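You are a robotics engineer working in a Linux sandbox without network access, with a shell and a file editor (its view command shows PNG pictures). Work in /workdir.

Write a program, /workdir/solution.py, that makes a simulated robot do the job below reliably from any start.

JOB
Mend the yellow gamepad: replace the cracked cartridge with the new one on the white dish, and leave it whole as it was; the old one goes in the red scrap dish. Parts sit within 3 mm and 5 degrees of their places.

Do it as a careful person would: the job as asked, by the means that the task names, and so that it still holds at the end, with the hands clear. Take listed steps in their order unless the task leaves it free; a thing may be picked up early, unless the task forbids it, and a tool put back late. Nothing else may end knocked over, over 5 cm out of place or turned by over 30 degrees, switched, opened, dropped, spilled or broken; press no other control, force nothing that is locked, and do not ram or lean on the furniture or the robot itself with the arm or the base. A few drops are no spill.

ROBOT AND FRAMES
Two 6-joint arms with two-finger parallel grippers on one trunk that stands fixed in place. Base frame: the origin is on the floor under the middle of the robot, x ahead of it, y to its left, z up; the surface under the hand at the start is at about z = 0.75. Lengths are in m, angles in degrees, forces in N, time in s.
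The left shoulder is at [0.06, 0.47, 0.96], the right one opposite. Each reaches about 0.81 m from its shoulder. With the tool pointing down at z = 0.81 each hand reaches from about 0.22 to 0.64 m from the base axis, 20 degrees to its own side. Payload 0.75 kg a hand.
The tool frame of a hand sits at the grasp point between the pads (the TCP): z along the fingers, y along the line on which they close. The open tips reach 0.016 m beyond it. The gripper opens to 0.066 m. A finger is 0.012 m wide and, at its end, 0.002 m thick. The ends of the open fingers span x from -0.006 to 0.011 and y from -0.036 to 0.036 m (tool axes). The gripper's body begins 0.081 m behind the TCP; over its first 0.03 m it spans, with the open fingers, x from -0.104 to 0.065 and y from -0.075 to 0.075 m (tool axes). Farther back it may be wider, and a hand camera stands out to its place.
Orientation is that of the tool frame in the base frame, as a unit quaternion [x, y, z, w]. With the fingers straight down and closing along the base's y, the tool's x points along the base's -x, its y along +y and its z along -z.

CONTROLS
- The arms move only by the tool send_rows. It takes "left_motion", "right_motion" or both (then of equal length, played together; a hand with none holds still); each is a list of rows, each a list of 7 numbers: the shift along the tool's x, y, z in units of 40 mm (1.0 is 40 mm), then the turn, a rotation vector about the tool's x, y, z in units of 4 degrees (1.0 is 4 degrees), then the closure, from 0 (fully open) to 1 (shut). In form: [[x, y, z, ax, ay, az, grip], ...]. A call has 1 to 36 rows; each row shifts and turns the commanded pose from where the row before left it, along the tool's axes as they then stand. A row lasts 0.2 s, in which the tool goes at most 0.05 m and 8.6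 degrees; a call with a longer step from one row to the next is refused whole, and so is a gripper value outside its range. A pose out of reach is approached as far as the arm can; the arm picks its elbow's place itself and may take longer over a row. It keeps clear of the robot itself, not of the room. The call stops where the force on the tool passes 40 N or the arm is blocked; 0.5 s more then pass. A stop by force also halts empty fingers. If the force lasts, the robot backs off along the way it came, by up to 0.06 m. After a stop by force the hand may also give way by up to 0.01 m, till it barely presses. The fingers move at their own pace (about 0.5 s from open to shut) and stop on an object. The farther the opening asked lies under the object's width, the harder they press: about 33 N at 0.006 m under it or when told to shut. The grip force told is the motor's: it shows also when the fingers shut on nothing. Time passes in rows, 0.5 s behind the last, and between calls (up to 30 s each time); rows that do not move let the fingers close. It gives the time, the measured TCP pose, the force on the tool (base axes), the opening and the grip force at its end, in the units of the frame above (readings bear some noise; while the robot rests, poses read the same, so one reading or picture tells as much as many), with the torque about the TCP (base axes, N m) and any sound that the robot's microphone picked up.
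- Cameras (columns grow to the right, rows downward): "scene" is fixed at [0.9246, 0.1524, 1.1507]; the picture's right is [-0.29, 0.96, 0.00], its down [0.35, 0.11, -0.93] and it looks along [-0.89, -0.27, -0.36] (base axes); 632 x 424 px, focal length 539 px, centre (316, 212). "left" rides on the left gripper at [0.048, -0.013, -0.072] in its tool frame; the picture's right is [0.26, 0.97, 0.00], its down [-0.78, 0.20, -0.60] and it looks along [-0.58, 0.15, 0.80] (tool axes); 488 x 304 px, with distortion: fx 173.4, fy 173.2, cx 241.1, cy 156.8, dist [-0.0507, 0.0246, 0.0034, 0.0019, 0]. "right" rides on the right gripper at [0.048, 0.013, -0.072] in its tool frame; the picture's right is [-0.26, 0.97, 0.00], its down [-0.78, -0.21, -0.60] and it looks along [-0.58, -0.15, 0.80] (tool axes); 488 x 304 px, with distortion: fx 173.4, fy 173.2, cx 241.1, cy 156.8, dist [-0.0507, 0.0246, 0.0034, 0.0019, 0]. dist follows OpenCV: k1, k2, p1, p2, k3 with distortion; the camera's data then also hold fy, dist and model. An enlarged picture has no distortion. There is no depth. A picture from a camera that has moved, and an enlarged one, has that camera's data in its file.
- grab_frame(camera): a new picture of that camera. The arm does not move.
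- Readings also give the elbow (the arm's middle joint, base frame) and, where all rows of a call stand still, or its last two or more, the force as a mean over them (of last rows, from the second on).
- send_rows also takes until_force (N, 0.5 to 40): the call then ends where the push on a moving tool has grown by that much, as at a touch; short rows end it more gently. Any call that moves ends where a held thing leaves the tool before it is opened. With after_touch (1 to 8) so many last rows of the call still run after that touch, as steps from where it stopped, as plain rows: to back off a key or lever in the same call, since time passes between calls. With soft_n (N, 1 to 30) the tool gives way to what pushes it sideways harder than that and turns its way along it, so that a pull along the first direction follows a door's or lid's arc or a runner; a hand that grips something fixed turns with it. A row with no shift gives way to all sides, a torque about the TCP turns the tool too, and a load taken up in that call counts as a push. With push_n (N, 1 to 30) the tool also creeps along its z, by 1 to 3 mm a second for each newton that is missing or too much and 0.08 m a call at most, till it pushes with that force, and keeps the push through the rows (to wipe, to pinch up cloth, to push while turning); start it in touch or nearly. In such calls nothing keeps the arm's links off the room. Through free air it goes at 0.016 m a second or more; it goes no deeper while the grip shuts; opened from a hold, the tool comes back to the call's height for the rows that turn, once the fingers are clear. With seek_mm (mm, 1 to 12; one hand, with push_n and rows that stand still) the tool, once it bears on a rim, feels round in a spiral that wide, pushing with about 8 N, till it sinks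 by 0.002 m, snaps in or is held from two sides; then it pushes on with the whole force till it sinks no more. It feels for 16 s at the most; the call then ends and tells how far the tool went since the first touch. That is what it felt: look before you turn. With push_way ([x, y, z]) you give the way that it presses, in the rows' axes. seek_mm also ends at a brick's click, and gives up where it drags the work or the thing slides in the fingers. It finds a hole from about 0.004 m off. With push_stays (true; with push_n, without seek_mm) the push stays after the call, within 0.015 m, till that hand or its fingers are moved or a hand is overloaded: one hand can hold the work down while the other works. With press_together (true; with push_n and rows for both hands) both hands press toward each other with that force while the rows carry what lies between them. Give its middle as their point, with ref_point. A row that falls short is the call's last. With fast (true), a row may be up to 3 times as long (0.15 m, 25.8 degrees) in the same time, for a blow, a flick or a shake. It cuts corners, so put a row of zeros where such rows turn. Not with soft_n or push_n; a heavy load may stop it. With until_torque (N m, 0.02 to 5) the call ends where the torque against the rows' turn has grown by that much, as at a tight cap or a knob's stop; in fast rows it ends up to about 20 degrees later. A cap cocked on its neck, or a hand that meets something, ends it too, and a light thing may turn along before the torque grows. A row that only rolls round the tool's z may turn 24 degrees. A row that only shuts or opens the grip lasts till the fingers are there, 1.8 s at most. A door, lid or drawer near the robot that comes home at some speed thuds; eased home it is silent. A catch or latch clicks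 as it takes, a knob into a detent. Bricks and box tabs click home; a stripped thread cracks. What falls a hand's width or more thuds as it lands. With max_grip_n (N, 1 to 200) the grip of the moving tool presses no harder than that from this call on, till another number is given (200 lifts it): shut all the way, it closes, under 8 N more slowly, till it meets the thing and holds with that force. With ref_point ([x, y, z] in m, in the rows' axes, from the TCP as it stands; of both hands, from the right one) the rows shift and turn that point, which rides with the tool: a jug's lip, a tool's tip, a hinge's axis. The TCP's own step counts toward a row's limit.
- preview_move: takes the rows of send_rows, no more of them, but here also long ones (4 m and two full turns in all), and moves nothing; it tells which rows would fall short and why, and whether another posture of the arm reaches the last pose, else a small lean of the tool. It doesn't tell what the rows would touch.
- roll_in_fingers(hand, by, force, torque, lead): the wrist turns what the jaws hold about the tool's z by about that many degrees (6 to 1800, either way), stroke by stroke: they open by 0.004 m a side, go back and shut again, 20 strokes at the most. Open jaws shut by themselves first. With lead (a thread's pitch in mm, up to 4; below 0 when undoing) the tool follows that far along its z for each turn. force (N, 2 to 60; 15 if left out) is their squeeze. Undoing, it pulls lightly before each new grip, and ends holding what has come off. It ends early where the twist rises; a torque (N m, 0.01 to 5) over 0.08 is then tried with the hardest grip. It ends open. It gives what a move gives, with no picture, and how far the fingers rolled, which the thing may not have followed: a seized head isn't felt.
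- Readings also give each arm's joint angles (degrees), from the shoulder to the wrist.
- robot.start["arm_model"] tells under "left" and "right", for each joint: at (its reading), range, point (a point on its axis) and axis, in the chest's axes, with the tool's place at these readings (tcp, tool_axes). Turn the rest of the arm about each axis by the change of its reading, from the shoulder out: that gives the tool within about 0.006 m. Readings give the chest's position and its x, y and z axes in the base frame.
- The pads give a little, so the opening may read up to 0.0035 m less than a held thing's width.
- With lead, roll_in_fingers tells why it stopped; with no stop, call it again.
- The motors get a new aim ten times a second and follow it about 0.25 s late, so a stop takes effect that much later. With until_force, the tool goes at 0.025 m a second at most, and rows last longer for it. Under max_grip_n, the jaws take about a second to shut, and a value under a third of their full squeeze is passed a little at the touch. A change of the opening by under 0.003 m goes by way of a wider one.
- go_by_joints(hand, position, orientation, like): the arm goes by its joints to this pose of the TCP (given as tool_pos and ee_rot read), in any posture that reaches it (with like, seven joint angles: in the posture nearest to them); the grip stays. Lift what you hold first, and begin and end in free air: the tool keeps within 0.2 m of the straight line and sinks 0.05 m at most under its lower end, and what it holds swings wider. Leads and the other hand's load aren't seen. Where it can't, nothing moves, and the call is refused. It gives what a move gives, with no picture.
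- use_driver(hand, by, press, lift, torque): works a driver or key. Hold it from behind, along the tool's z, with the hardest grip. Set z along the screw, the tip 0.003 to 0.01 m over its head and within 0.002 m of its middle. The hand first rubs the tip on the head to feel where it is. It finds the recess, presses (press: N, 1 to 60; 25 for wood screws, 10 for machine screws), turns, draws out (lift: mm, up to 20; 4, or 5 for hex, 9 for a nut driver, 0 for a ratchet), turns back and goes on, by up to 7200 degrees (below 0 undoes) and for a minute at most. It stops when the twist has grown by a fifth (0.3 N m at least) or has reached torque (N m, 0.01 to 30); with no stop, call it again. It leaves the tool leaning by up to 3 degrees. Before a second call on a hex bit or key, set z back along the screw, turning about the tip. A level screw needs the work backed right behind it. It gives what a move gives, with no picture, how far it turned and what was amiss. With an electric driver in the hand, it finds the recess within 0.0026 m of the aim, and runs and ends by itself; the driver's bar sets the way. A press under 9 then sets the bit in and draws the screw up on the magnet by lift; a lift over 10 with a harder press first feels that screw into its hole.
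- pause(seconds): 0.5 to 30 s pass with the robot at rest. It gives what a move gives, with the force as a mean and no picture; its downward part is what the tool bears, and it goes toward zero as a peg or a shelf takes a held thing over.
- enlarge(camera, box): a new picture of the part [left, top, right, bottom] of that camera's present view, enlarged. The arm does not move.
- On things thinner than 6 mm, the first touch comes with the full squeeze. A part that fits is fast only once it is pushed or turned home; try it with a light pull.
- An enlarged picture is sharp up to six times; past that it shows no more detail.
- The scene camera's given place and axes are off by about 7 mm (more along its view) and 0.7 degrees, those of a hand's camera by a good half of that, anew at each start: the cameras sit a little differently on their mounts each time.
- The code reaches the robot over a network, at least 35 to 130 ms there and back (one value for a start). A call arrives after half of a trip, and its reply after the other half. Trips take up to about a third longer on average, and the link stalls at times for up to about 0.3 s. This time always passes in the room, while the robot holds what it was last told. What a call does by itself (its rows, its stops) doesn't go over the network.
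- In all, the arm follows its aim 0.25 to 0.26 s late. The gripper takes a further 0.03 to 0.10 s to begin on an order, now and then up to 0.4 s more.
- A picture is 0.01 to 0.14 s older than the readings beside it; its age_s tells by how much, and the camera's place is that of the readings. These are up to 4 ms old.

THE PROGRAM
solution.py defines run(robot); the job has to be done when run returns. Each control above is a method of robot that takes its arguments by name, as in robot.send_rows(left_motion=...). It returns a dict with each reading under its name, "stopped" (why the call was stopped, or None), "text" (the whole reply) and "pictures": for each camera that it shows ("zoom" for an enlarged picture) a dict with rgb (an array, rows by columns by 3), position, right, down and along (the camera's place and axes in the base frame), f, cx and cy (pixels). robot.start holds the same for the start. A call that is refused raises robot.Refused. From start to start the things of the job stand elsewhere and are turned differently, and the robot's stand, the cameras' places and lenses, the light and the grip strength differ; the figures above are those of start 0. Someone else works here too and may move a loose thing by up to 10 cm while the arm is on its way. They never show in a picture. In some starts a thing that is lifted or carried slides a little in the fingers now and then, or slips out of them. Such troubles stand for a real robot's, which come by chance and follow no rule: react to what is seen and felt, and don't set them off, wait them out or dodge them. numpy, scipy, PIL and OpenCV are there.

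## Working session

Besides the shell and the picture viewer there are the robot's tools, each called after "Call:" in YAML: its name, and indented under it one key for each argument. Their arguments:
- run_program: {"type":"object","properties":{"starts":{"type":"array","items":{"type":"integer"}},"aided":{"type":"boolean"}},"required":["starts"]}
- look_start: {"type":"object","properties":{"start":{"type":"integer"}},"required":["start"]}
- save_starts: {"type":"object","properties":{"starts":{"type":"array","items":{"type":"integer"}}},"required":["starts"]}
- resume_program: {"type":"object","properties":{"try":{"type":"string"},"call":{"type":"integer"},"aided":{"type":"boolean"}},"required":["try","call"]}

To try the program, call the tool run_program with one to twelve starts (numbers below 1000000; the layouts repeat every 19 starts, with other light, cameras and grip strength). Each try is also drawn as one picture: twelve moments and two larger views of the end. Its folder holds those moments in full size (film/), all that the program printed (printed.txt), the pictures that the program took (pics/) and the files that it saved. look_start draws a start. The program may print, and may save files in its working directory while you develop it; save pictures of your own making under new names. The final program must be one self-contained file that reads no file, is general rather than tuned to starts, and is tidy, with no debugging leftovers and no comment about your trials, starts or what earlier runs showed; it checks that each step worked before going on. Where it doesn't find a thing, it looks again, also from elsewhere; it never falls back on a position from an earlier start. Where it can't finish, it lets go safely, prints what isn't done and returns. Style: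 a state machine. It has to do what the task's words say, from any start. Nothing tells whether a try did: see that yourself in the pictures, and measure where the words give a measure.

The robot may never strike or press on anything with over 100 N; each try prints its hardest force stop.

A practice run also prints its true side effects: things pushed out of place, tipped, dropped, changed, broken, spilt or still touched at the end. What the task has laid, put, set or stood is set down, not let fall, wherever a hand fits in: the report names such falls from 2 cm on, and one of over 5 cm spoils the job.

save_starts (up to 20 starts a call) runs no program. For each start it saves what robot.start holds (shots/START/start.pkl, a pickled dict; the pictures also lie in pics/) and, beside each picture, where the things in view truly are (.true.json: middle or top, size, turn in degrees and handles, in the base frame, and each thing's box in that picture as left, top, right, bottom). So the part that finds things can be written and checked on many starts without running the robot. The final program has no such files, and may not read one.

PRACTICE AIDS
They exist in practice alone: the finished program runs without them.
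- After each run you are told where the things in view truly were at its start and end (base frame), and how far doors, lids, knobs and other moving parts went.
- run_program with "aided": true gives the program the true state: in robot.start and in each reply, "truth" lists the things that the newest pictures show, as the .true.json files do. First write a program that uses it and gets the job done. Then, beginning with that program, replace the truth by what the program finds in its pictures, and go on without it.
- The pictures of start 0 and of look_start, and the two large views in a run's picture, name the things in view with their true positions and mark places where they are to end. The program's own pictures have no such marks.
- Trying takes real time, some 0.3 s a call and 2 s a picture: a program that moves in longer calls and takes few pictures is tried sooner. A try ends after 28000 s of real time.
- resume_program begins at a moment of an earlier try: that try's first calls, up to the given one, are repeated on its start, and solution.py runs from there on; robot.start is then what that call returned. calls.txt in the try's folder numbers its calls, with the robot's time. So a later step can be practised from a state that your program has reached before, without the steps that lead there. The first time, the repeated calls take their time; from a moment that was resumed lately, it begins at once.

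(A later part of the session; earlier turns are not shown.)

```bash
cd /workdir && cat src/a_geom.py src/b_arm.py
```

```text
"""Mends the yellow gamepad: grips and cover off, cracked cartridge to the scrap dish, new one in, all snapped back.

The arms' readings are too rough for this, so every grasp and every fit is steered by the hand cameras: the parts'
shapes are laid on the edges in enlarged pictures. Poses are 4 x 4 matrices; a hand's pose is that of the point
between its fingertips, and a thing's pose that of the middle of its foot.
"""
from enum import Enum, auto

import cv2
import numpy as np
from scipy import ndimage
from scipy.interpolate import CubicSpline

MM = 0.001
DEG = np.pi / 180
UP = np.array([0.0, 0.0, 1.0])
TABLE_Z = 0.75


class Trouble(Exception):
    """A step did not work out."""


class Moved(Trouble):
    """A thing was found again, but elsewhere."""


# ---------------------------------------------------------------- geometry

def unit(v):
    v = np.asarray(v, float)
    return v / np.maximum(np.linalg.norm(v, axis=-1, keepdims=True), 1e-12)


def rotation(vector):
    return cv2.Rodrigues(np.asarray(vector, float))[0]


def turn_of(matrix):
    """Rotation vector of a rotation matrix, exact also for tiny angles."""
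    m = matrix[:3, :3]
    v = np.array([m[2, 1] - m[1, 2], m[0, 2] - m[2, 0], m[1, 0] - m[0, 1]]) / 2
    sine, cosine = np.linalg.norm(v), (np.trace(m) - 1) / 2
    if sine < 1e-4:
        return v if cosine > 0 else cv2.Rodrigues(np.ascontiguousarray(m))[0].ravel()
    return v * np.arctan2(sine, cosine) / sine


def pose(position=(0, 0, 0), matrix=None):
    t = np.eye(4)
    t[:3, 3] = position
    if matrix is not None:
        t[:3, :3] = matrix
    return t


ON_TABLE = pose(UP * TABLE_Z)


def flat_pose(x, y, z, yaw):
    return pose((x, y, z), rotation([0, 0, yaw]))


def inverse(t):
    return pose(-t[:3, :3].T @ t[:3, 3], t[:3, :3].T)


def apply(t, points):
    return np.asarray(points, float) @ t[:3, :3].T + t[:3, 3]


def apply_all(poses, points):
    """The points as each of many poses places them."""
    return np.einsum("...ij,pj->...pi", poses[..., :3, :3], points) + poses[..., None, :3, 3]


def shifted(t, shift):
    return pose(t[:3, 3] + shift, t[:3, :3])


def gap_between(a, b):
    """Shift and turn (base axes) that take pose a to pose b."""
    return np.r_[b[:3, 3] - a[:3, 3], turn_of(b[:3, :3] @ a[:3, :3].T)]


def stepped(t, step):
    return pose(t[:3, 3] + step[:3], rotation(step[3:]) @ t[:3, :3])


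def raised(t, height):
    return shifted(t, UP * height)


def yaw_of(t):
    return np.arctan2(t[..., 1, 0], t[..., 0, 0])


def tilt_of(t):
    return np.arccos(np.clip(t[2, 2], -1, 1))


def size_of(vectors):
    return np.linalg.norm(vectors, axis=-1)


def wrapped(angle, period=2 * np.pi):
    return (angle + period / 2) % period - period / 2


def flat_match(points, marks):
    """The level shift and turn that lay points best on marks."""
    points, marks = (np.asarray(p)[:, 0] + 1j * np.asarray(p)[:, 1] for p in (points, marks))
    yaw = np.angle(np.vdot(points - points.mean(), marks - marks.mean()))
    shift = marks.mean() - points.mean() * np.exp(1j * yaw)
    return flat_pose(shift.real, shift.imag, 0, yaw)


def from_quaternion(q):
    q = unit(q) * (1 if q[3] >= 0 else -1)
    return rotation(unit(q[:3]) * 2 * np.arctan2(np.linalg.norm(q[:3]), q[3]))


def to_quaternion(t):
    v = turn_of(t)
    angle = np.linalg.norm(v)
    return [*(unit(v) * np.sin(angle / 2)), np.cos(angle / 2)]


def tool_axes(heading, lean):
    """Tool pointing down, its x toward the heading, the wrist leaning away from the heading."""
    return rotation([0, 0, heading]) @ rotation([0, -lean, 0]) @ np.diag([1.0, -1.0, -1.0])


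# ---------------------------------------------------------------- arms

TIP = np.array([2.5, 0.0, 16.0]) * MM      # the point between the fingertips, in the tool frame
FULL_GAP = 0.066


class Chain:
    """Kinematics of one arm, in the base frame."""

    JOINTS = [0, 1, 3, 4, 5, 6]

    def __init__(self, model, chest):
        self.zero = np.radians(model["at"])[self.JOINTS]
        self.limits = np.radians(model["range"])[self.JOINTS]
        self.points = np.array(model["point"])[self.JOINTS] + chest
        self.axes = unit(np.array(model["axis"])[self.JOINTS])
        u, _, vt = np.linalg.svd(np.array(model["tool_axes"]).T)
        self.tip = pose(np.array(model["tcp"]) + chest, u @ vt) @ pose(TIP)
        self.shoulder = self.points[1]
        self.wrist = apply(inverse(self.tip), self.points[4])

    def forward(self, q):
        """The hand's pose and the Jacobian."""
        t, points, axes = np.eye(4), [], []
        for point, axis, angle in zip(self.points, self.axes, q - self.zero):
            points.append(apply(t, point))
            axes.append(t[:3, :3] @ axis)
            r = rotation(axis * angle)
            t = t @ pose(point - r @ point, r)
        t = t @ self.tip
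        return t, np.c_[np.cross(axes, t[:3, 3] - np.array(points)), axes].T

    def solve(self, goal, q):
        """Joint angles for a pose, found from a posture near it, or None."""
        q = np.array(q)
        for _ in range(30):
            t, jacobian = self.forward(q)
            error = gap_between(t, goal)
            if np.abs(error).max() < 1e-5:
                return q
            step = np.linalg.solve(jacobian.T @ jacobian + 1e-6 * np.eye(6), jacobian.T @ error)
            q += step * min(1.0, 0.4 / np.abs(step).max())
        return None

    def posture(self, goal, margin=0.0):
        """Joint angles for a pose with the elbow up and the wrist unflipped, or None."""
        wrist, known = self.stretch(goal), self.stretch(self.tip)
        if size_of(wrist) > 0.595:
            return None
        q = self.zero.copy()
        swing = wrapped(np.arctan2(wrist[1], wrist[0]) - np.arctan2(known[1], known[0]))
        q[0] += swing * self.axes[0, 2]
        q[5] += wrapped(yaw_of(goal) - yaw_of(self.tip) - swing) * np.sign(self.axes[5, 2])
        q = self.solve(goal, q)
        if q is None:
            return None
        q[5] = wrapped(q[5])
        return q if q[4] > 0.2 and self.allows(q, margin) else None

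    def allows(self, q, margin=0.0):
        return bool(np.all((q >= self.limits[:, 0] + margin) & (q <= self.limits[:, 1] - margin)))

    def stretch(self, poses):
        """The way from the shoulder to the wrist."""
        return poses[..., :3, :3] @ self.wrist + poses[..., :3, 3] - self.shoulder


class Arm:
    """Moves one arm, leading each joint by its sag and its friction; twist and offset correct its readings."""

    SCATTER = np.radians([0.08, 0.1, 0.12, 0.2, 0.2, 0.2])
    STIFFNESS = np.array([240, 240, 180, 85, 85, 40])
    ROW_TURNS = np.array([0.07, 0.07, 0.07, 0.12, 0.1, 0.13])

    def __init__(self, robot, side, heard):
        self.robot, self.side, self.heard = robot, side, heard
        self.chain = Chain(robot.start["arm_model"][side], np.array(robot.start["chest position"]))
        self.sag = np.radians([0, -1.0, -0.2, 0, -0.15, 0])
        self.friction = np.radians([0.2, 0.7, 0.48, 0.22, 0.3, 0.27])
        self.doubt = np.array([np.diag([0.6 * f, 0.3 * f]) ** 2 for f in self.friction])
        self.closure = 0.0
        self.forget()
        self.note(robot.start)
        self.command, self.aligned = self.slack(), False

    @property
    def pose(self):
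        return self.corrected(self.reading)

    def corrected(self, t):
        return pose(t[:3, 3] + self.offset, self.twist @ t[:3, :3])

    def as_read(self, t):
        return pose(t[:3, 3] - self.offset, self.twist.T @ t[:3, :3])

    def forget(self):
        self.twist, self.offset = np.eye(3), np.zeros(3)

    def anchor(self, seen, known):
        """Corrects the readings so that a thing seen at one pose comes out at the other."""
        true = known @ inverse(seen) @ self.pose
        self.twist, self.offset = true[:3, :3] @ self.reading[:3, :3].T, true[:3, 3] - self.reading[:3, 3]

    def slack(self):
        """The command under which the arm stays where it is and presses on nothing."""
        return self.chain.forward(self.q + self.sag)[0]

    def note(self, reply):
        """Takes the readings and the sounds of a reply."""
        side = self.side
        read = pose(reply[side + "_tool_pos"], from_quaternion(np.array(reply[side + "_ee_rot"]))) @ pose(TIP)
        told = np.radians(reply[side + "_joint angles"])[Chain.JOINTS]
        t, jacobian = self.chain.forward(told)
        scatter = np.repeat([0.04 * MM, 8e-4], 3)
        rows = np.r_[jacobian / scatter[:, None], np.eye(6) / 5e-4]
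        self.q = told + np.linalg.lstsq(rows, np.r_[gap_between(t, read) / scatter, np.zeros(6)], rcond=None)[0]
        self.reading = self.chain.forward(self.q)[0]
        self.gap = reply[side + "_finger_gap"]
        self.force = np.array(reply[side + "_contact_force"])
        self.heard += [line[7:] for line in reply["text"].split("\n") if line.startswith("heard: ")]

    def send(self, commands):
        """Plays commanded poses, one a row."""
        rows = []
        for goal in commands:
            way = gap_between(self.command, goal)
            count = int(max(size_of(way[:3]) / 0.045, size_of(way[3:]) / 0.145)) + 1
            for part in [stepped(self.command, way * (k + 1) / count) for k in range(count)]:
                step = pose(TIP) @ inverse(self.command) @ part @ pose(-TIP)
                rows.append([*(step[:3, 3] / 0.04), *(turn_of(step) / (4 * DEG)), self.closure])
                self.command = part
        for first in range(0, len(rows), 36):
            reply = self.robot.send_rows(**{self.side + "_motion": np.array(rows[first:first + 36]).tolist()})
            self.note(reply)
            if reply["stopped"]:
                self.command, self.aligned = self.slack(), False
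                raise Trouble("the %s arm stopped: %s" % (self.side, reply["stopped"]))

    def align(self):
        """Makes the commanded pose known exactly, as it is not at first and after a stop; for free air."""
        goal = self.slack()
        tool = goal @ pose(-TIP)
        self.note(self.robot.go_by_joints(hand=self.side, position=tool[:3, 3].tolist(),
                                          orientation=[float(v) for v in to_quaternion(tool)]))
        self.command, self.aligned = goal, True

    def relax(self):
        self.send([self.slack()])

    def press(self, force):
        """Bears straight down with about this force, each joint led by as much as it gives."""
        torques = -force * self.chain.forward(self.q)[1][2]
        lead = torques / self.STIFFNESS + self.friction * np.tanh(torques / 0.5)
        self.send([self.chain.forward(self.q + self.sag + lead * part)[0] for part in np.linspace(0.2, 1, 6)])

    def open_to(self, gap):
        self.closure = float(np.clip(1 - gap / FULL_GAP, 0, 1))
        self.send([self.command])

    def follow(self, poses, speed, free=True):
        """Passes through poses, each joint led by its friction; at the end the lead is taken off."""
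        path, times = [self.q], [0.0]
        for last, goal in zip([self.pose, *poses], poses):
            q = self.chain.solve(self.as_read(goal), path[-1])
            if q is None or not self.chain.allows(q):
                raise Trouble("a pose is out of the %s arm's reach" % self.side)
            rows = max(size_of(goal[:3, 3] - last[:3, 3]) / (0.2 * speed), *(np.abs(q - path[-1]) / self.ROW_TURNS))
            path.append(q)
            times.append(times[-1] + rows + 1e-6)
        ticks = np.linspace(0, times[-1], int(times[-1]) + 2)
        path = np.array([np.interp(ticks, times, joint) for joint in np.transpose(path)]).T
        sense = np.clip(np.diff(path, axis=0) / (0.02 * DEG), -1, 1)
        aims = [path[0] + sense[0] * self.friction, *(path[1:] + sense * self.friction)]
        self.send([self.chain.forward(q + self.sag)[0] for q in [*aims, aims[-1], path[-1]]])
        if free:
            self.learn(path, sense[-1])

    def move(self, goal, speed=0.06, free=True):
        """Goes straight to a pose nearby."""
        way = gap_between(self.pose, goal)
        count = int(size_of(way[:3]) / 0.008) + 1
        self.follow([stepped(self.pose, way * (k + 1) / count) for k in range(count)], speed, free)

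    def settle(self, goal, tolerance):
        """Goes to a pose again and again, till it is there."""
        for attempt in range(9):
            if np.abs(gap_between(self.pose, goal)[:3]).max() < tolerance + attempt * 0.15 * MM:
                return
            self.move(goal, 0.05)
        raise Trouble("the %s arm does not get to its place" % self.side)

    def touch_down(self, goal):
        """Sinks step by step till it bears on something, which is to be at about this pose."""
        self.move(raised(goal, 9 * MM), 0.04)
        idle = self.force[2]
        for height in np.arange(3, -19, -3) * MM:
            self.move(raised(goal, height), 0.02, free=False)
            lag, push = self.pose[2, 3] - goal[2, 3] - height, self.force[2] - idle
            if lag > 4 * MM or (lag > 1.5 * MM and push > 3):
                break
        else:
            raise Trouble("the %s hand finds nothing to bear on" % self.side)
        if self.pose[2, 3] - goal[2, 3] > 10 * MM:
            raise Trouble("something is in the %s hand's way" % self.side)

    def route(self, goal):
        """Poses on the way to a far goal: the tip goes straight, and the hand turns as when all joints turn evenly."""
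        q = self.chain.posture(self.as_read(goal))
        if q is None:
            raise Trouble("a pose is out of the %s arm's reach" % self.side)
        count = int(max(size_of(goal[:3, 3] - self.pose[:3, 3]) / 0.008, np.abs(q - self.q).max() / 0.06)) + 2
        poses = np.array([self.corrected(self.chain.forward(p)[0]) for p in np.linspace(self.q, q, count)])
        poses[:, :3, 3] = np.linspace(self.pose[:3, 3], goal[:3, 3], count)
        return poses

    def learn(self, path, sense):
        """Improves sag and friction by where a move through free air came to rest."""
        drift = 0.4 * size_of((path[-1] - path[0])[:3]) * self.friction
        self.doubt[:, 0, 0] += drift ** 2 + (0.01 * DEG) ** 2
        for j, short in enumerate(path[-1] - self.q):
            if abs(sense[j]) == 1:
                row = np.array([1, sense[j]])
                variance = row @ self.doubt[j] @ row + self.SCATTER[j] ** 2
                gain, short = self.doubt[j] @ row / variance, np.clip(short, *np.array([-4, 4]) * np.sqrt(variance))
                self.doubt[j] -= np.outer(gain, row @ self.doubt[j])
                self.sag[j] += gain[0] * short
                self.friction[j] = max(self.friction[j] + gain[1] * short, 0.0)
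```

```bash
cd /workdir && cat src/c_fit.py src/d_shapes.py
```

```text
# ---------------------------------------------------------------- fitting shapes to pictures

# What a material looks like: log brightness, red against green, yellow against blue.
LOOKS = {
    "table": (5.7, 0.13, 0.11), "yellow": (5.6, 0.14, 0.39), "grey": (4.9, 0.00, -0.01),
    "black": (4.3, 0.04, 0.06), "teal": (5.0, -0.35, -0.13), "brown": (5.0, 0.14, 0.26),
    "metal": (5.6, 0.04, 0.07), "red": (5.0, 0.60, 0.33), "white": (6.0, 0.03, 0.06),
    "shade": (4.9, 0.14, 0.39), "steel": (5.3, 0.04, 0.05),
}
LOOK_SCATTER = np.array([0.30, 0.035, 0.035])


def looks_of(rgb):
    red, green, blue = np.moveaxis(np.asarray(rgb, np.float32), -1, 0)
    total = red + green + blue + 8
    return np.stack([np.log(total), (red - green) / total, (red + green - 2 * blue) / (2 * total)], -1)


class View:
    """A picture without distortion, and where its camera is told to be."""

    def __init__(self, picture):
        self.rgb = np.asarray(picture["rgb"], np.float32)
        self.f, self.centre = picture["f"], np.array([picture["cx"], picture["cy"]])
        u, _, vt = np.linalg.svd(np.c_[picture["right"], picture["down"], picture["along"]])
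        self.told = pose(picture["position"], u @ vt)
        self.size = np.array(self.rgb.shape[1::-1])
        if "dist" in picture:
            lens = np.array([[self.f, 0, self.centre[0]], [0, picture["fy"], self.centre[1]], [0, 0, 1]])
            plain = np.array([[self.f, 0, self.centre[0]], [0, self.f, self.centre[1]], [0, 0, 1]])
            self.rgb = cv2.undistort(self.rgb, lens, np.array(picture["dist"], float), None, plain)
        self.looks = looks_of(cv2.GaussianBlur(self.rgb, (0, 0), 0.8))

    def pixels(self, points):
        """Where points in the camera's frame show."""
        return self.centre + self.f * points[..., :2] / np.maximum(points[..., 2:], 0.005)

    def rays(self, pixels):
        flat = (np.asarray(pixels, float) - self.centre) / self.f
        return np.concatenate([flat, np.ones_like(flat[..., :1])], -1)

    def holds(self, pixels, margin=0):
        return ((pixels >= margin) & (pixels <= self.size - 1 - margin)).all(-1)


def sampled(image, pixels):
    pixels = np.asarray(pixels, np.float32)
    return cv2.remap(image, pixels[..., 0], pixels[..., 1], cv2.INTER_LINEAR, borderMode=cv2.BORDER_REPLICATE)


class Solid:
    """A convex piece of one material; trust says how much its outline counts in a fit."""

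    def __init__(self, material, points, trust=1.0):
        self.material, self.points, self.trust = material, np.asarray(points) * MM, trust

    def outline(self, t):
        """Its outline's corners, in its own frame, for a pose t in the camera's frame."""
        seen = apply(t, self.points)
        flat = seen[:, :2] / np.maximum(seen[:, 2:], 0.005)
        return self.points[cv2.convexHull(np.float32(flat * 1000), returnPoints=False).ravel()]


class Pillow(Solid):
    """A slab whose edges are rounded, given by the middle line of the upper rounding."""

    def __init__(self, material, line, low, high, radius, trust):
        super().__init__(material, np.c_[line, np.full(len(line), high)], trust)
        self.drop, self.radius = (high - low) * MM, radius * MM
        self.along = unit(np.roll(self.points, -1, 0) - np.roll(self.points, 1, 0))

    def outline(self, t):
        eye = inverse(t)[:3, 3]
        outward = np.cross(self.along, UP)
        centres = self.points - np.outer(((eye - self.points) * outward).sum(1) > 0, UP * self.drop)
        normals = unit(np.cross(self.along, eye - centres))
        return centres + self.radius * unit(np.cross(self.along, eye - centres - self.radius * normals))


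class Edges:
    """Points on the visible outlines of one body, with the change of look expected across each."""

    def __init__(self, view, solids, t, behind=(), ahead=(), spacing=5.0):
        order = [(s, u) for group, u in (*behind, (solids, t), *ahead) for s in group]
        first = sum(len(group) for group, _ in behind)
        labels = np.zeros(view.size[::-1], np.uint8)
        rims = []
        for k, (solid, u) in enumerate(order):
            rims.append(solid.outline(u))
            corners = np.int32(np.clip(view.pixels(apply(u, rims[-1])), -3e4, 3e4) * 16)
            cv2.fillPoly(labels, [corners], k + 1, shift=4)
            if k >= first + len(solids):
                cv2.polylines(labels, [corners], True, k + 1, 5, shift=4)
        looks = np.array([LOOKS["table"]] + [LOOKS[solid.material] for solid, _ in order])
        parts = []
        for k in range(first, first + len(solids)):
            solid, rim = order[k][0], np.r_[rims[k], rims[k][:1]]
            corners = view.pixels(apply(t, rim))
            run = np.r_[0, np.cumsum(np.linalg.norm(np.diff(corners, axis=0), axis=1))]
            if not solid.trust or not 12 < run[-1] < 2e4:
                continue
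            at = np.linspace(0, run[-1], int(max(10, run[-1] / spacing)), endpoint=False)
            scaled = np.c_[rim, np.ones(len(rim))] / np.maximum(apply(t, rim)[:, 2:], 0.005)
            spots = (np.stack([np.interp((at + d) % run[-1], run, c) for c in scaled.T], 1) for d in (0, -1.5, 1.5))
            points, before, after = (spot[:, :3] / spot[:, 3:] for spot in spots)
            pixels = view.pixels(apply(t, points))
            along = view.pixels(apply(t, after)) - view.pixels(apply(t, before))
            normals = unit(along)[:, ::-1] * (1, -1) * np.sign(cv2.contourArea(np.float32(corners), True))
            probes = np.rint(pixels[:, None] + np.array([-1.8, 1.8, 3.5])[:, None] * normals[:, None]).astype(int)
            probes = np.clip(probes, 0, view.size - 1)
            inner, outer, farther = labels[probes[..., 1], probes[..., 0]].T
            change = looks[k + 1] - looks[outer]
            keep = view.holds(pixels, 4) & (inner == k + 1) & (outer <= k) & (farther == outer)
            keep &= np.abs(change).any(1) & (np.linalg.norm(along, axis=1) > 2.6)
            parts.append([a[keep] for a in (points, pixels, normals, change, np.full(len(at), solid.trust),
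                                            np.full(len(at), k - first), np.arange(len(at)))])
        if not parts:
            parts = [[np.zeros((0, n)) for n in (3, 2, 2, 3)] + [np.zeros(0, int)] * 3]
        self.points, self.pixels, self.normals, change, self.trust, self.solid, self.rank = map(np.concatenate, zip(*parts))
        self.filter = change / LOOK_SCATTER ** 2 / np.sum((change / LOOK_SCATTER) ** 2, 1, keepdims=True)
        self.view = view

    def response(self, reach):
        """How much of the expected change shows at each step along the normals."""
        steps = np.arange(-reach - 2, reach + 2.1, 0.5)
        spots = self.pixels[:, None] + steps[:, None] * self.normals[:, None]
        looks = sampled(self.view.looks, spots)
        change = looks[:, :-8] - looks[:, 8:]
        share = np.einsum("nsk,nk->ns", change, self.filter)
        return steps[4:-4], np.minimum(share, 1.0 + 0.1 * share)

    def search(self, reach):
        """Offsets of the edges found along the normals, and which were found."""
        steps, share = self.response(reach)
        best = np.argmax(share * (1 - 0.3 * (steps / (reach + 1)) ** 2), 1)
        strength, offset = share[np.arange(len(best)), best], steps[best]
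        near = np.arange(-3.5, 3.6, 0.5)
        along = self.normals[:, ::-1] * (1, -1)
        for _ in range(2):
            spots = self.pixels[:, None] + (offset[:, None] + near)[..., None] * self.normals[:, None]
            colours = sum(sampled(self.view.rgb, spots + d * along[:, None]) for d in (-1.2, 0, 1.2))
            across = colours[:, :3].mean(1) - colours[:, -3:].mean(1)
            slope = np.maximum(np.einsum("nsk,nk->ns", colours[:, :-2] - colours[:, 2:], across), 0) ** 2 + 1e-9
            offset = offset + (slope * near[1:-1]).sum(1) / slope.sum(1)
        return offset, (strength > 0.3) & (np.abs(offset) < reach + 1)

    def best_shift(self, reach):
        """The shift in the picture that lays the outlines best on edges."""
        stride = max(2, reach // 14)
        grid = np.arange(-reach, reach + 1, stride)
        shifts = np.stack(np.meshgrid(grid, grid), -1).reshape(-1, 2)
        some = slice(None, None, max(1, len(self.pixels) // 160))
        looks = cv2.GaussianBlur(self.view.looks, (0, 0), stride * 0.6)
        spots = self.pixels[some, None] + shifts
        side = (1.5 + stride) * self.normals[some, None]
        share = np.einsum("nsk,nk->ns", sampled(looks, spots - side) - sampled(looks, spots + side), self.filter[some])
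        score = np.sqrt(self.trust[some]) @ np.clip(share, -0.3, 0.8)
        return shifts[np.argmax(score * (1 - 0.15 * (shifts ** 2).sum(1) / reach ** 2))]


class Fit:
    """The pose of a body that lays its outlines on the edges in one or more views.

    Each shot is (view, the camera's pose, solids, bodies behind, bodies ahead); all poses are in one frame.
    The guess counts by its spread: three shifts and three turns about the pivot. Reach is how far off it may be;
    share tells how much of the outlines was found.
    """

    def __init__(self, shots, guess, spread, reach, pivot, start=None):
        self.shots, self.pivot = shots, np.asarray(pivot, float)
        self.prior = np.diag(1 / np.asarray(spread, float) ** 2)
        self.guess = guess @ pose(self.pivot)
        self.pose = guess if start is None else start
        view, camera = shots[0][:2]
        depth = apply(inverse(camera) @ self.pose, self.pivot)[2]
        self.scale = depth / view.f
        span = int(reach / self.scale)
        if span > 6:
            edges = self.edges(shots[0])
            if len(edges.points):
                shift = np.r_[edges.best_shift(span) * self.scale, 0]
                self.pose = shifted(self.pose, camera[:3, :3] @ shift)
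        for pixels in ([min(12, span)] if span > 6 else []) + [6, 4, 3, 2]:
            self.refine(pixels)

    def edges(self, shot):
        view, camera, solids, behind, ahead = shot
        back = inverse(camera)
        return Edges(view, solids, back @ self.pose, *([(s, back @ t) for s, t in bodies] for bodies in (behind, ahead)))

    def refine(self, reach):
        sets = []
        for shot in self.shots:
            edges = self.edges(shot)
            if len(edges.points):
                offset, found = edges.search(reach)
                sets.append((edges, shot[1], edges.pixels + offset[:, None] * edges.normals, found))
        self.sets, self.share, self.count, self.variance = sets, 0.0, 0, np.linalg.inv(self.prior)
        if not sets:
            return
        trust = np.concatenate([edges.trust for edges, *_ in sets])
        found = np.concatenate([s[3] for s in sets])
        for width in (reach * 0.6, reach * 0.4, max(0.6, reach * 0.25)):
            middle = self.pose @ pose(self.pivot)
            rows, errors = [], []
            for edges, camera, marks, _ in sets:
                points = apply(self.pose, edges.points)
                seen = apply(inverse(camera), points)
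                errors.append(((marks - edges.view.pixels(seen)) * edges.normals).sum(1))
                slope = np.c_[edges.normals, -(edges.normals * seen[:, :2]).sum(1) / seen[:, 2]]
                slope = (slope * edges.view.f / seen[:, 2:]) @ camera[:3, :3].T
                rows.append(np.c_[slope, np.cross(points - middle[:3, 3], slope)])
            rows, errors = np.concatenate(rows), np.concatenate(errors)
            weights = found * trust / (1 + (errors / width) ** 2) / 1.5 ** 2
            self.variance = np.linalg.inv((rows.T * weights) @ rows + self.prior)
            step = self.variance @ (rows.T @ (weights * errors) + self.prior @ gap_between(middle, self.guess))
            self.pose = stepped(middle, step) @ pose(-self.pivot)
        self.errors = errors - rows @ step
        self.good = found & (np.abs(self.errors) < 1.5)
        self.solid = np.concatenate([edges.solid for edges, *_ in sets])
        self.count = int(self.good.sum())
        self.share = float(trust @ self.good / trust.sum())


def fitted(shots, guess, spread, reach, pivot):
    """The best of a wide search and of narrower ones from where it ended."""
    fit = Fit(shots, guess, spread, reach, pivot)
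    for again in (reach / 2, 2 * MM):
        if again > 3 * MM and fit.share > 0.8:
            continue
        other = Fit(shots, guess, spread, again, pivot, fit.pose)
        fit = other if other.share >= fit.share - 0.03 else fit
    return fit


# ---------------------------------------------------------------- shapes (mm)

STICK = 22.0           # either stick's distance from the gamepad's middle
SOCKET_FLOOR, PAD_TOP, GRIP_FOOT, SHAFT_TOP = 19.5, 26.5, 37.5, 47.5
DISH_FLOOR = 4.0
PAD_HALF = [[0, -23.9], [14, -23.8], [26.7, -24.8], [33.4, -28.5], [37.8, -38.1], [44.1, -48.9], [56, -53.4],
            [69.4, -49.5], [76.3, -36.1], [74.9, -20], [72, 0], [69.1, 18], [64.7, 30.8], [55.6, 37], [42, 39.4],
            [20, 39.9], [0, 39.8]]


def ring(x, y, z, radius, count=28):
    angles = np.linspace(0, 2 * np.pi, count, endpoint=False)
    return np.c_[x + radius * np.cos(angles), y + radius * np.sin(angles), np.full(count, z)]


def oblong(x, y, z, half_x, half_y, radius):
    angles = np.linspace(0, np.pi / 2, 6)
    corner = np.c_[half_x - radius + radius * np.cos(angles), half_y - radius + radius * np.sin(angles)]
    flat = np.r_[corner, corner[::-1] * (-1, 1), -corner, corner[::-1] * (1, -1)]
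    return np.c_[flat + (x, y), np.full(len(flat), z)]


def prism(material, shape, low, high, trust=1.0):
    return Solid(material, np.r_[shape + (0, 0, low), shape + (0, 0, high)], trust)


def moved(solids, x, z):
    return [Solid(s.material, s.points / MM + (x, 0, z), s.trust) for s in solids]


def finger_solids(gap):
    tip = np.array([[-4.96, -0.06, 0], [4.96, -0.06, 0], [4.96, 1.69, 0], [-4.96, 1.69, 0]])
    root = np.array([[-14.5, 2.59, -26], [11, 2.59, -26], [9.96, 13.45, -26], [-12.5, 13.45, -26]])
    wedge = np.r_[tip, tip + (root - tip) * 76 / 26]
    knee = np.array([[18, 4, -53], [18, 22, -53], [32, 5, -62], [32, 26, -62], [32, 7, -78], [32, 30, -78],
                     [-25, 8, -78], [-25, 30, -78]])
    return [Solid("black", (points + (0, gap / MM / 2, 0)) * (1, side, 1), trust)
            for side in (1, -1) for points, trust in ((wedge, 1), (knee, 0))]


def hand_points(gap):
    """Points (m) on the fingers, their rail and the housings at both sides: what may run into things."""
    fingers = [(x, side * (gap / MM / 2 + y), z) for side in (1, -1)
               for half, y, z in ((5, 2, 0), (13, 13, -26), (21, 24, -53), (30, 30, -78)) for x in (-half, half)]
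    rail = [(x, y, -97) for x in (-38, 38) for y in (-75, -50, 0, 50, 75)]
    housings = [(x, y, z) for x, z in ((-106, -97), (-106, -130), (-75, -97), (63, -90)) for y in (-30, 0, 30)]
    return np.array(fingers + rail + housings) * MM


def pad_outline(count=160):
    half = np.array(PAD_HALF)
    full = np.r_[half, half[-2::-1] * (-1, 1)]
    run = np.r_[0, np.cumsum(size_of(np.diff(full, axis=0)))]
    curve, at = CubicSpline(run, full, bc_type="periodic"), np.linspace(0, run[-1], count, endpoint=False)
    return curve(at), unit(curve(at, 1))[:, ::-1] * (1, -1)


def shell_solids():
    """The gamepad's shell and buttons: origin on the table between the sticks, x toward the four buttons."""
    outline, outward = pad_outline()
    solids = [Pillow("yellow", outline - 7.84 * outward, 12.3, PAD_TOP - 7.84, 7.84, 0.3)]
    solids += [prism("black", oblong(-51.18, 22.03, 0, *half, 0.5), PAD_TOP, 29.4)
               for half in ((8.88, 2.9), (2.9, 8.88))]
    solids += [prism("grey", ring(51.18 + x, 21.55 + y, 0, 3.63), PAD_TOP, 28.8)
               for x, y in ((7.51, 0), (-7.51, 0), (0, 7.51), (0, -7.51))]
    return solids + [prism("black", oblong(x, 27.76, 0, 3.22, 1.64, 1.3), PAD_TOP, 27.1) for x in (16.05, -16.05)]


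def socket_solids():
    """An empty socket with its contacts; origin in the middle of its floor."""
    return [prism("shade", oblong(0, 0, 0, 11.3, 11.3, 0.1), 7.0, 7.0)] + [
        prism("yellow", ring(x, y, 0, 1.36), 0, 0) for x in (-5, 0, 5) for y in (-5, 0, 5)]


def cartridge_solids(material, sunk=0.0):
    square = oblong(0, 0, 0, 11.03, 11.03, 1.5)
    return [prism(material, square, sunk, 14.3, 0.2), prism(material, square, 13.3, 14.3),
            prism("steel", ring(0, 0, 0, 7.47), 14.95, 15.25), prism("black", ring(0, 0, 0, 5.47), 15.25, 15.25),
            prism("steel", ring(0, 0, 0, 2.18), 16.2, 27.5, 0), prism("metal", ring(0, 0, 0, 2.18), 26.5, 27.5, 0.5)]


def cover_solids(hole_trust):
    side = oblong(0, 0, 0, 38.05, 14.93, 5.85)
    top = np.r_[side + (0, 0, 9.3), side + (0, 0, 10.3), oblong(0, 0, 10.85, 37.5, 14.39, 5.3)]
    return [prism("grey", side, 0, 9.8, 0.2), Solid("grey", top)] + [
        prism("black", ring(x, 0, 0, 6.39), 10.85, 10.85, hole_trust) for x in (-STICK, STICK)]


def grip_solids():
    cap = np.r_[ring(0, 0, 13.0, 9.72), ring(0, 0, 16.4, 9.72), ring(0, 0, 16.8, 9.36)]
    return [prism("black", ring(0, 0, 0, 10.5), 0, 1.1), prism("black", ring(0, 0, 0, 7.5), 1, 13, 0),
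            Solid("black", cap)]


def dish_solids():
    wall = oblong(0, 0, 0, 37.5, 32.5, 9)
    return [Solid("red", np.r_[oblong(0, 0, 0, 34.5, 29.5, 6), wall + (0, 0, 4), wall + (0, 0, 15.5)])]


# ---------------------------------------------------------------- things

class Place(Enum):
    PAD = auto()
    TABLE = auto()
    DISH = auto()
    HAND = auto()
    ASTRAY = auto()      # slipped from the fingers or badly seated: it may lie anywhere, also aslant


class Thing:
    """Something that stands on the table. Period is the turn after which it looks the same; 0 if it is round."""

    def __init__(self, name, solids, colour, outline, height, middle, period, span):
        self.name, self.solids, self.colour, self.period = name, solids, colour, period
        self.outline = np.c_[outline[:, :2], np.zeros(len(outline))] * MM
        self.height, self.middle, self.span = height * MM, UP * middle * MM, span * MM
        self.pose, self.place = None, Place.TABLE

    @property
    def tipped(self):
        """Whether it lies on its side, or did so when it was taken."""
        return self.pose is not None and tilt_of(self.pose) > 35 * DEG


class Part(Thing):
    """A thing that the fingers take by its width, their tips so far over its foot.

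    Its seat is its pose in the gamepad's frame; off centre, it stays at about the rim's height over the seat.
    """

    def __init__(self, name, shape, width, gap, hold, rim, snaps):
        super().__init__(name, *shape)
        self.width, self.gap, self.hold, self.rim = np.array([width, gap, hold, rim]) * MM
        self.snaps, self.seat = snaps, None
        self.corners = np.r_[self.outline, self.outline + UP * (self.hold + 7 * MM)]

    def seated(self, x, z):
        self.seat, self.place = pose((x * MM, 0, z * MM)), Place.PAD
        return self

    def clearance(self):
        """The height over its seat from which on it is clear of the sticks' shafts."""
        return SHAFT_TOP * MM - self.seat[2, 3]

    def grasp(self, turn, lean):
        """The hand's pose in the part's frame; a tipped part is taken along the axis of its tilt."""
        if not self.tipped:
            return pose(UP * (self.hold + 5 * MM * abs(np.sin(lean))), tool_axes(turn, lean))
        axes = tool_axes(np.arctan2(-self.pose[1, 2], -self.pose[0, 2]) + turn, lean * np.cos(turn))
        return inverse(self.pose) @ pose(apply(self.pose, UP * 12 * MM) - UP * 4 * MM, axes)

    def stance(self, yaw):
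        """How to set it down: upright, or if it is tipped, raised so far that it then falls upright."""
        if not self.tipped:
            return flat_pose(0, 0, 0, yaw)
        raising = rotation(unit(np.cross(self.pose[:3, 2], UP)) * min(tilt_of(self.pose), 65 * DEG))
        stance = pose(matrix=raising @ self.pose[:3, :3])
        return raised(stance, -apply(stance, self.corners)[:, 2].min())

    def on_its_side(self, t):
        """The poses that it may have if it has tipped over where an upright pose is supposed."""
        headings = np.arange(0, 360, 45) * DEG if self.period < np.pi else []
        turns = [rotation(UP * heading) @ rotation([0, np.pi / 2, 0]) for heading in headings]
        return [t @ pose(self.middle, turn) @ pose(-self.middle) for turn in turns]


def new_pad():
    return Thing("gamepad", shell_solids(), "yellow", pad_outline(40)[0], 30, 30, 2 * np.pi, 180)


def new_dish():
    return Thing("scrap dish", dish_solids(), "red", oblong(0, 0, 0, 37.5, 32.5, 9), 16, 10, np.pi, 150)


def new_grip():
    shape = grip_solids(), "black", ring(0, 0, 0, 10.5, 12), 17, 10, 0, 65
    return Part("thumb grip", shape, 21, 17.8, 9.3, 10, True)


def new_cover():
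    shape = cover_solids(1), "grey", oblong(0, 0, 0, 38, 15, 6), 11, 10, np.pi, 120
    return Part("cover", shape, 30, 28.9, 2.8, 7.5, True)


def new_cartridge(name, colour):
    shape = cartridge_solids(colour), colour, oblong(0, 0, 0, 11, 11, 1.5), 28, 12, np.pi / 2, 70
    return Part(name, shape, 22, 20.7, 9.3, 7.5, False)
```

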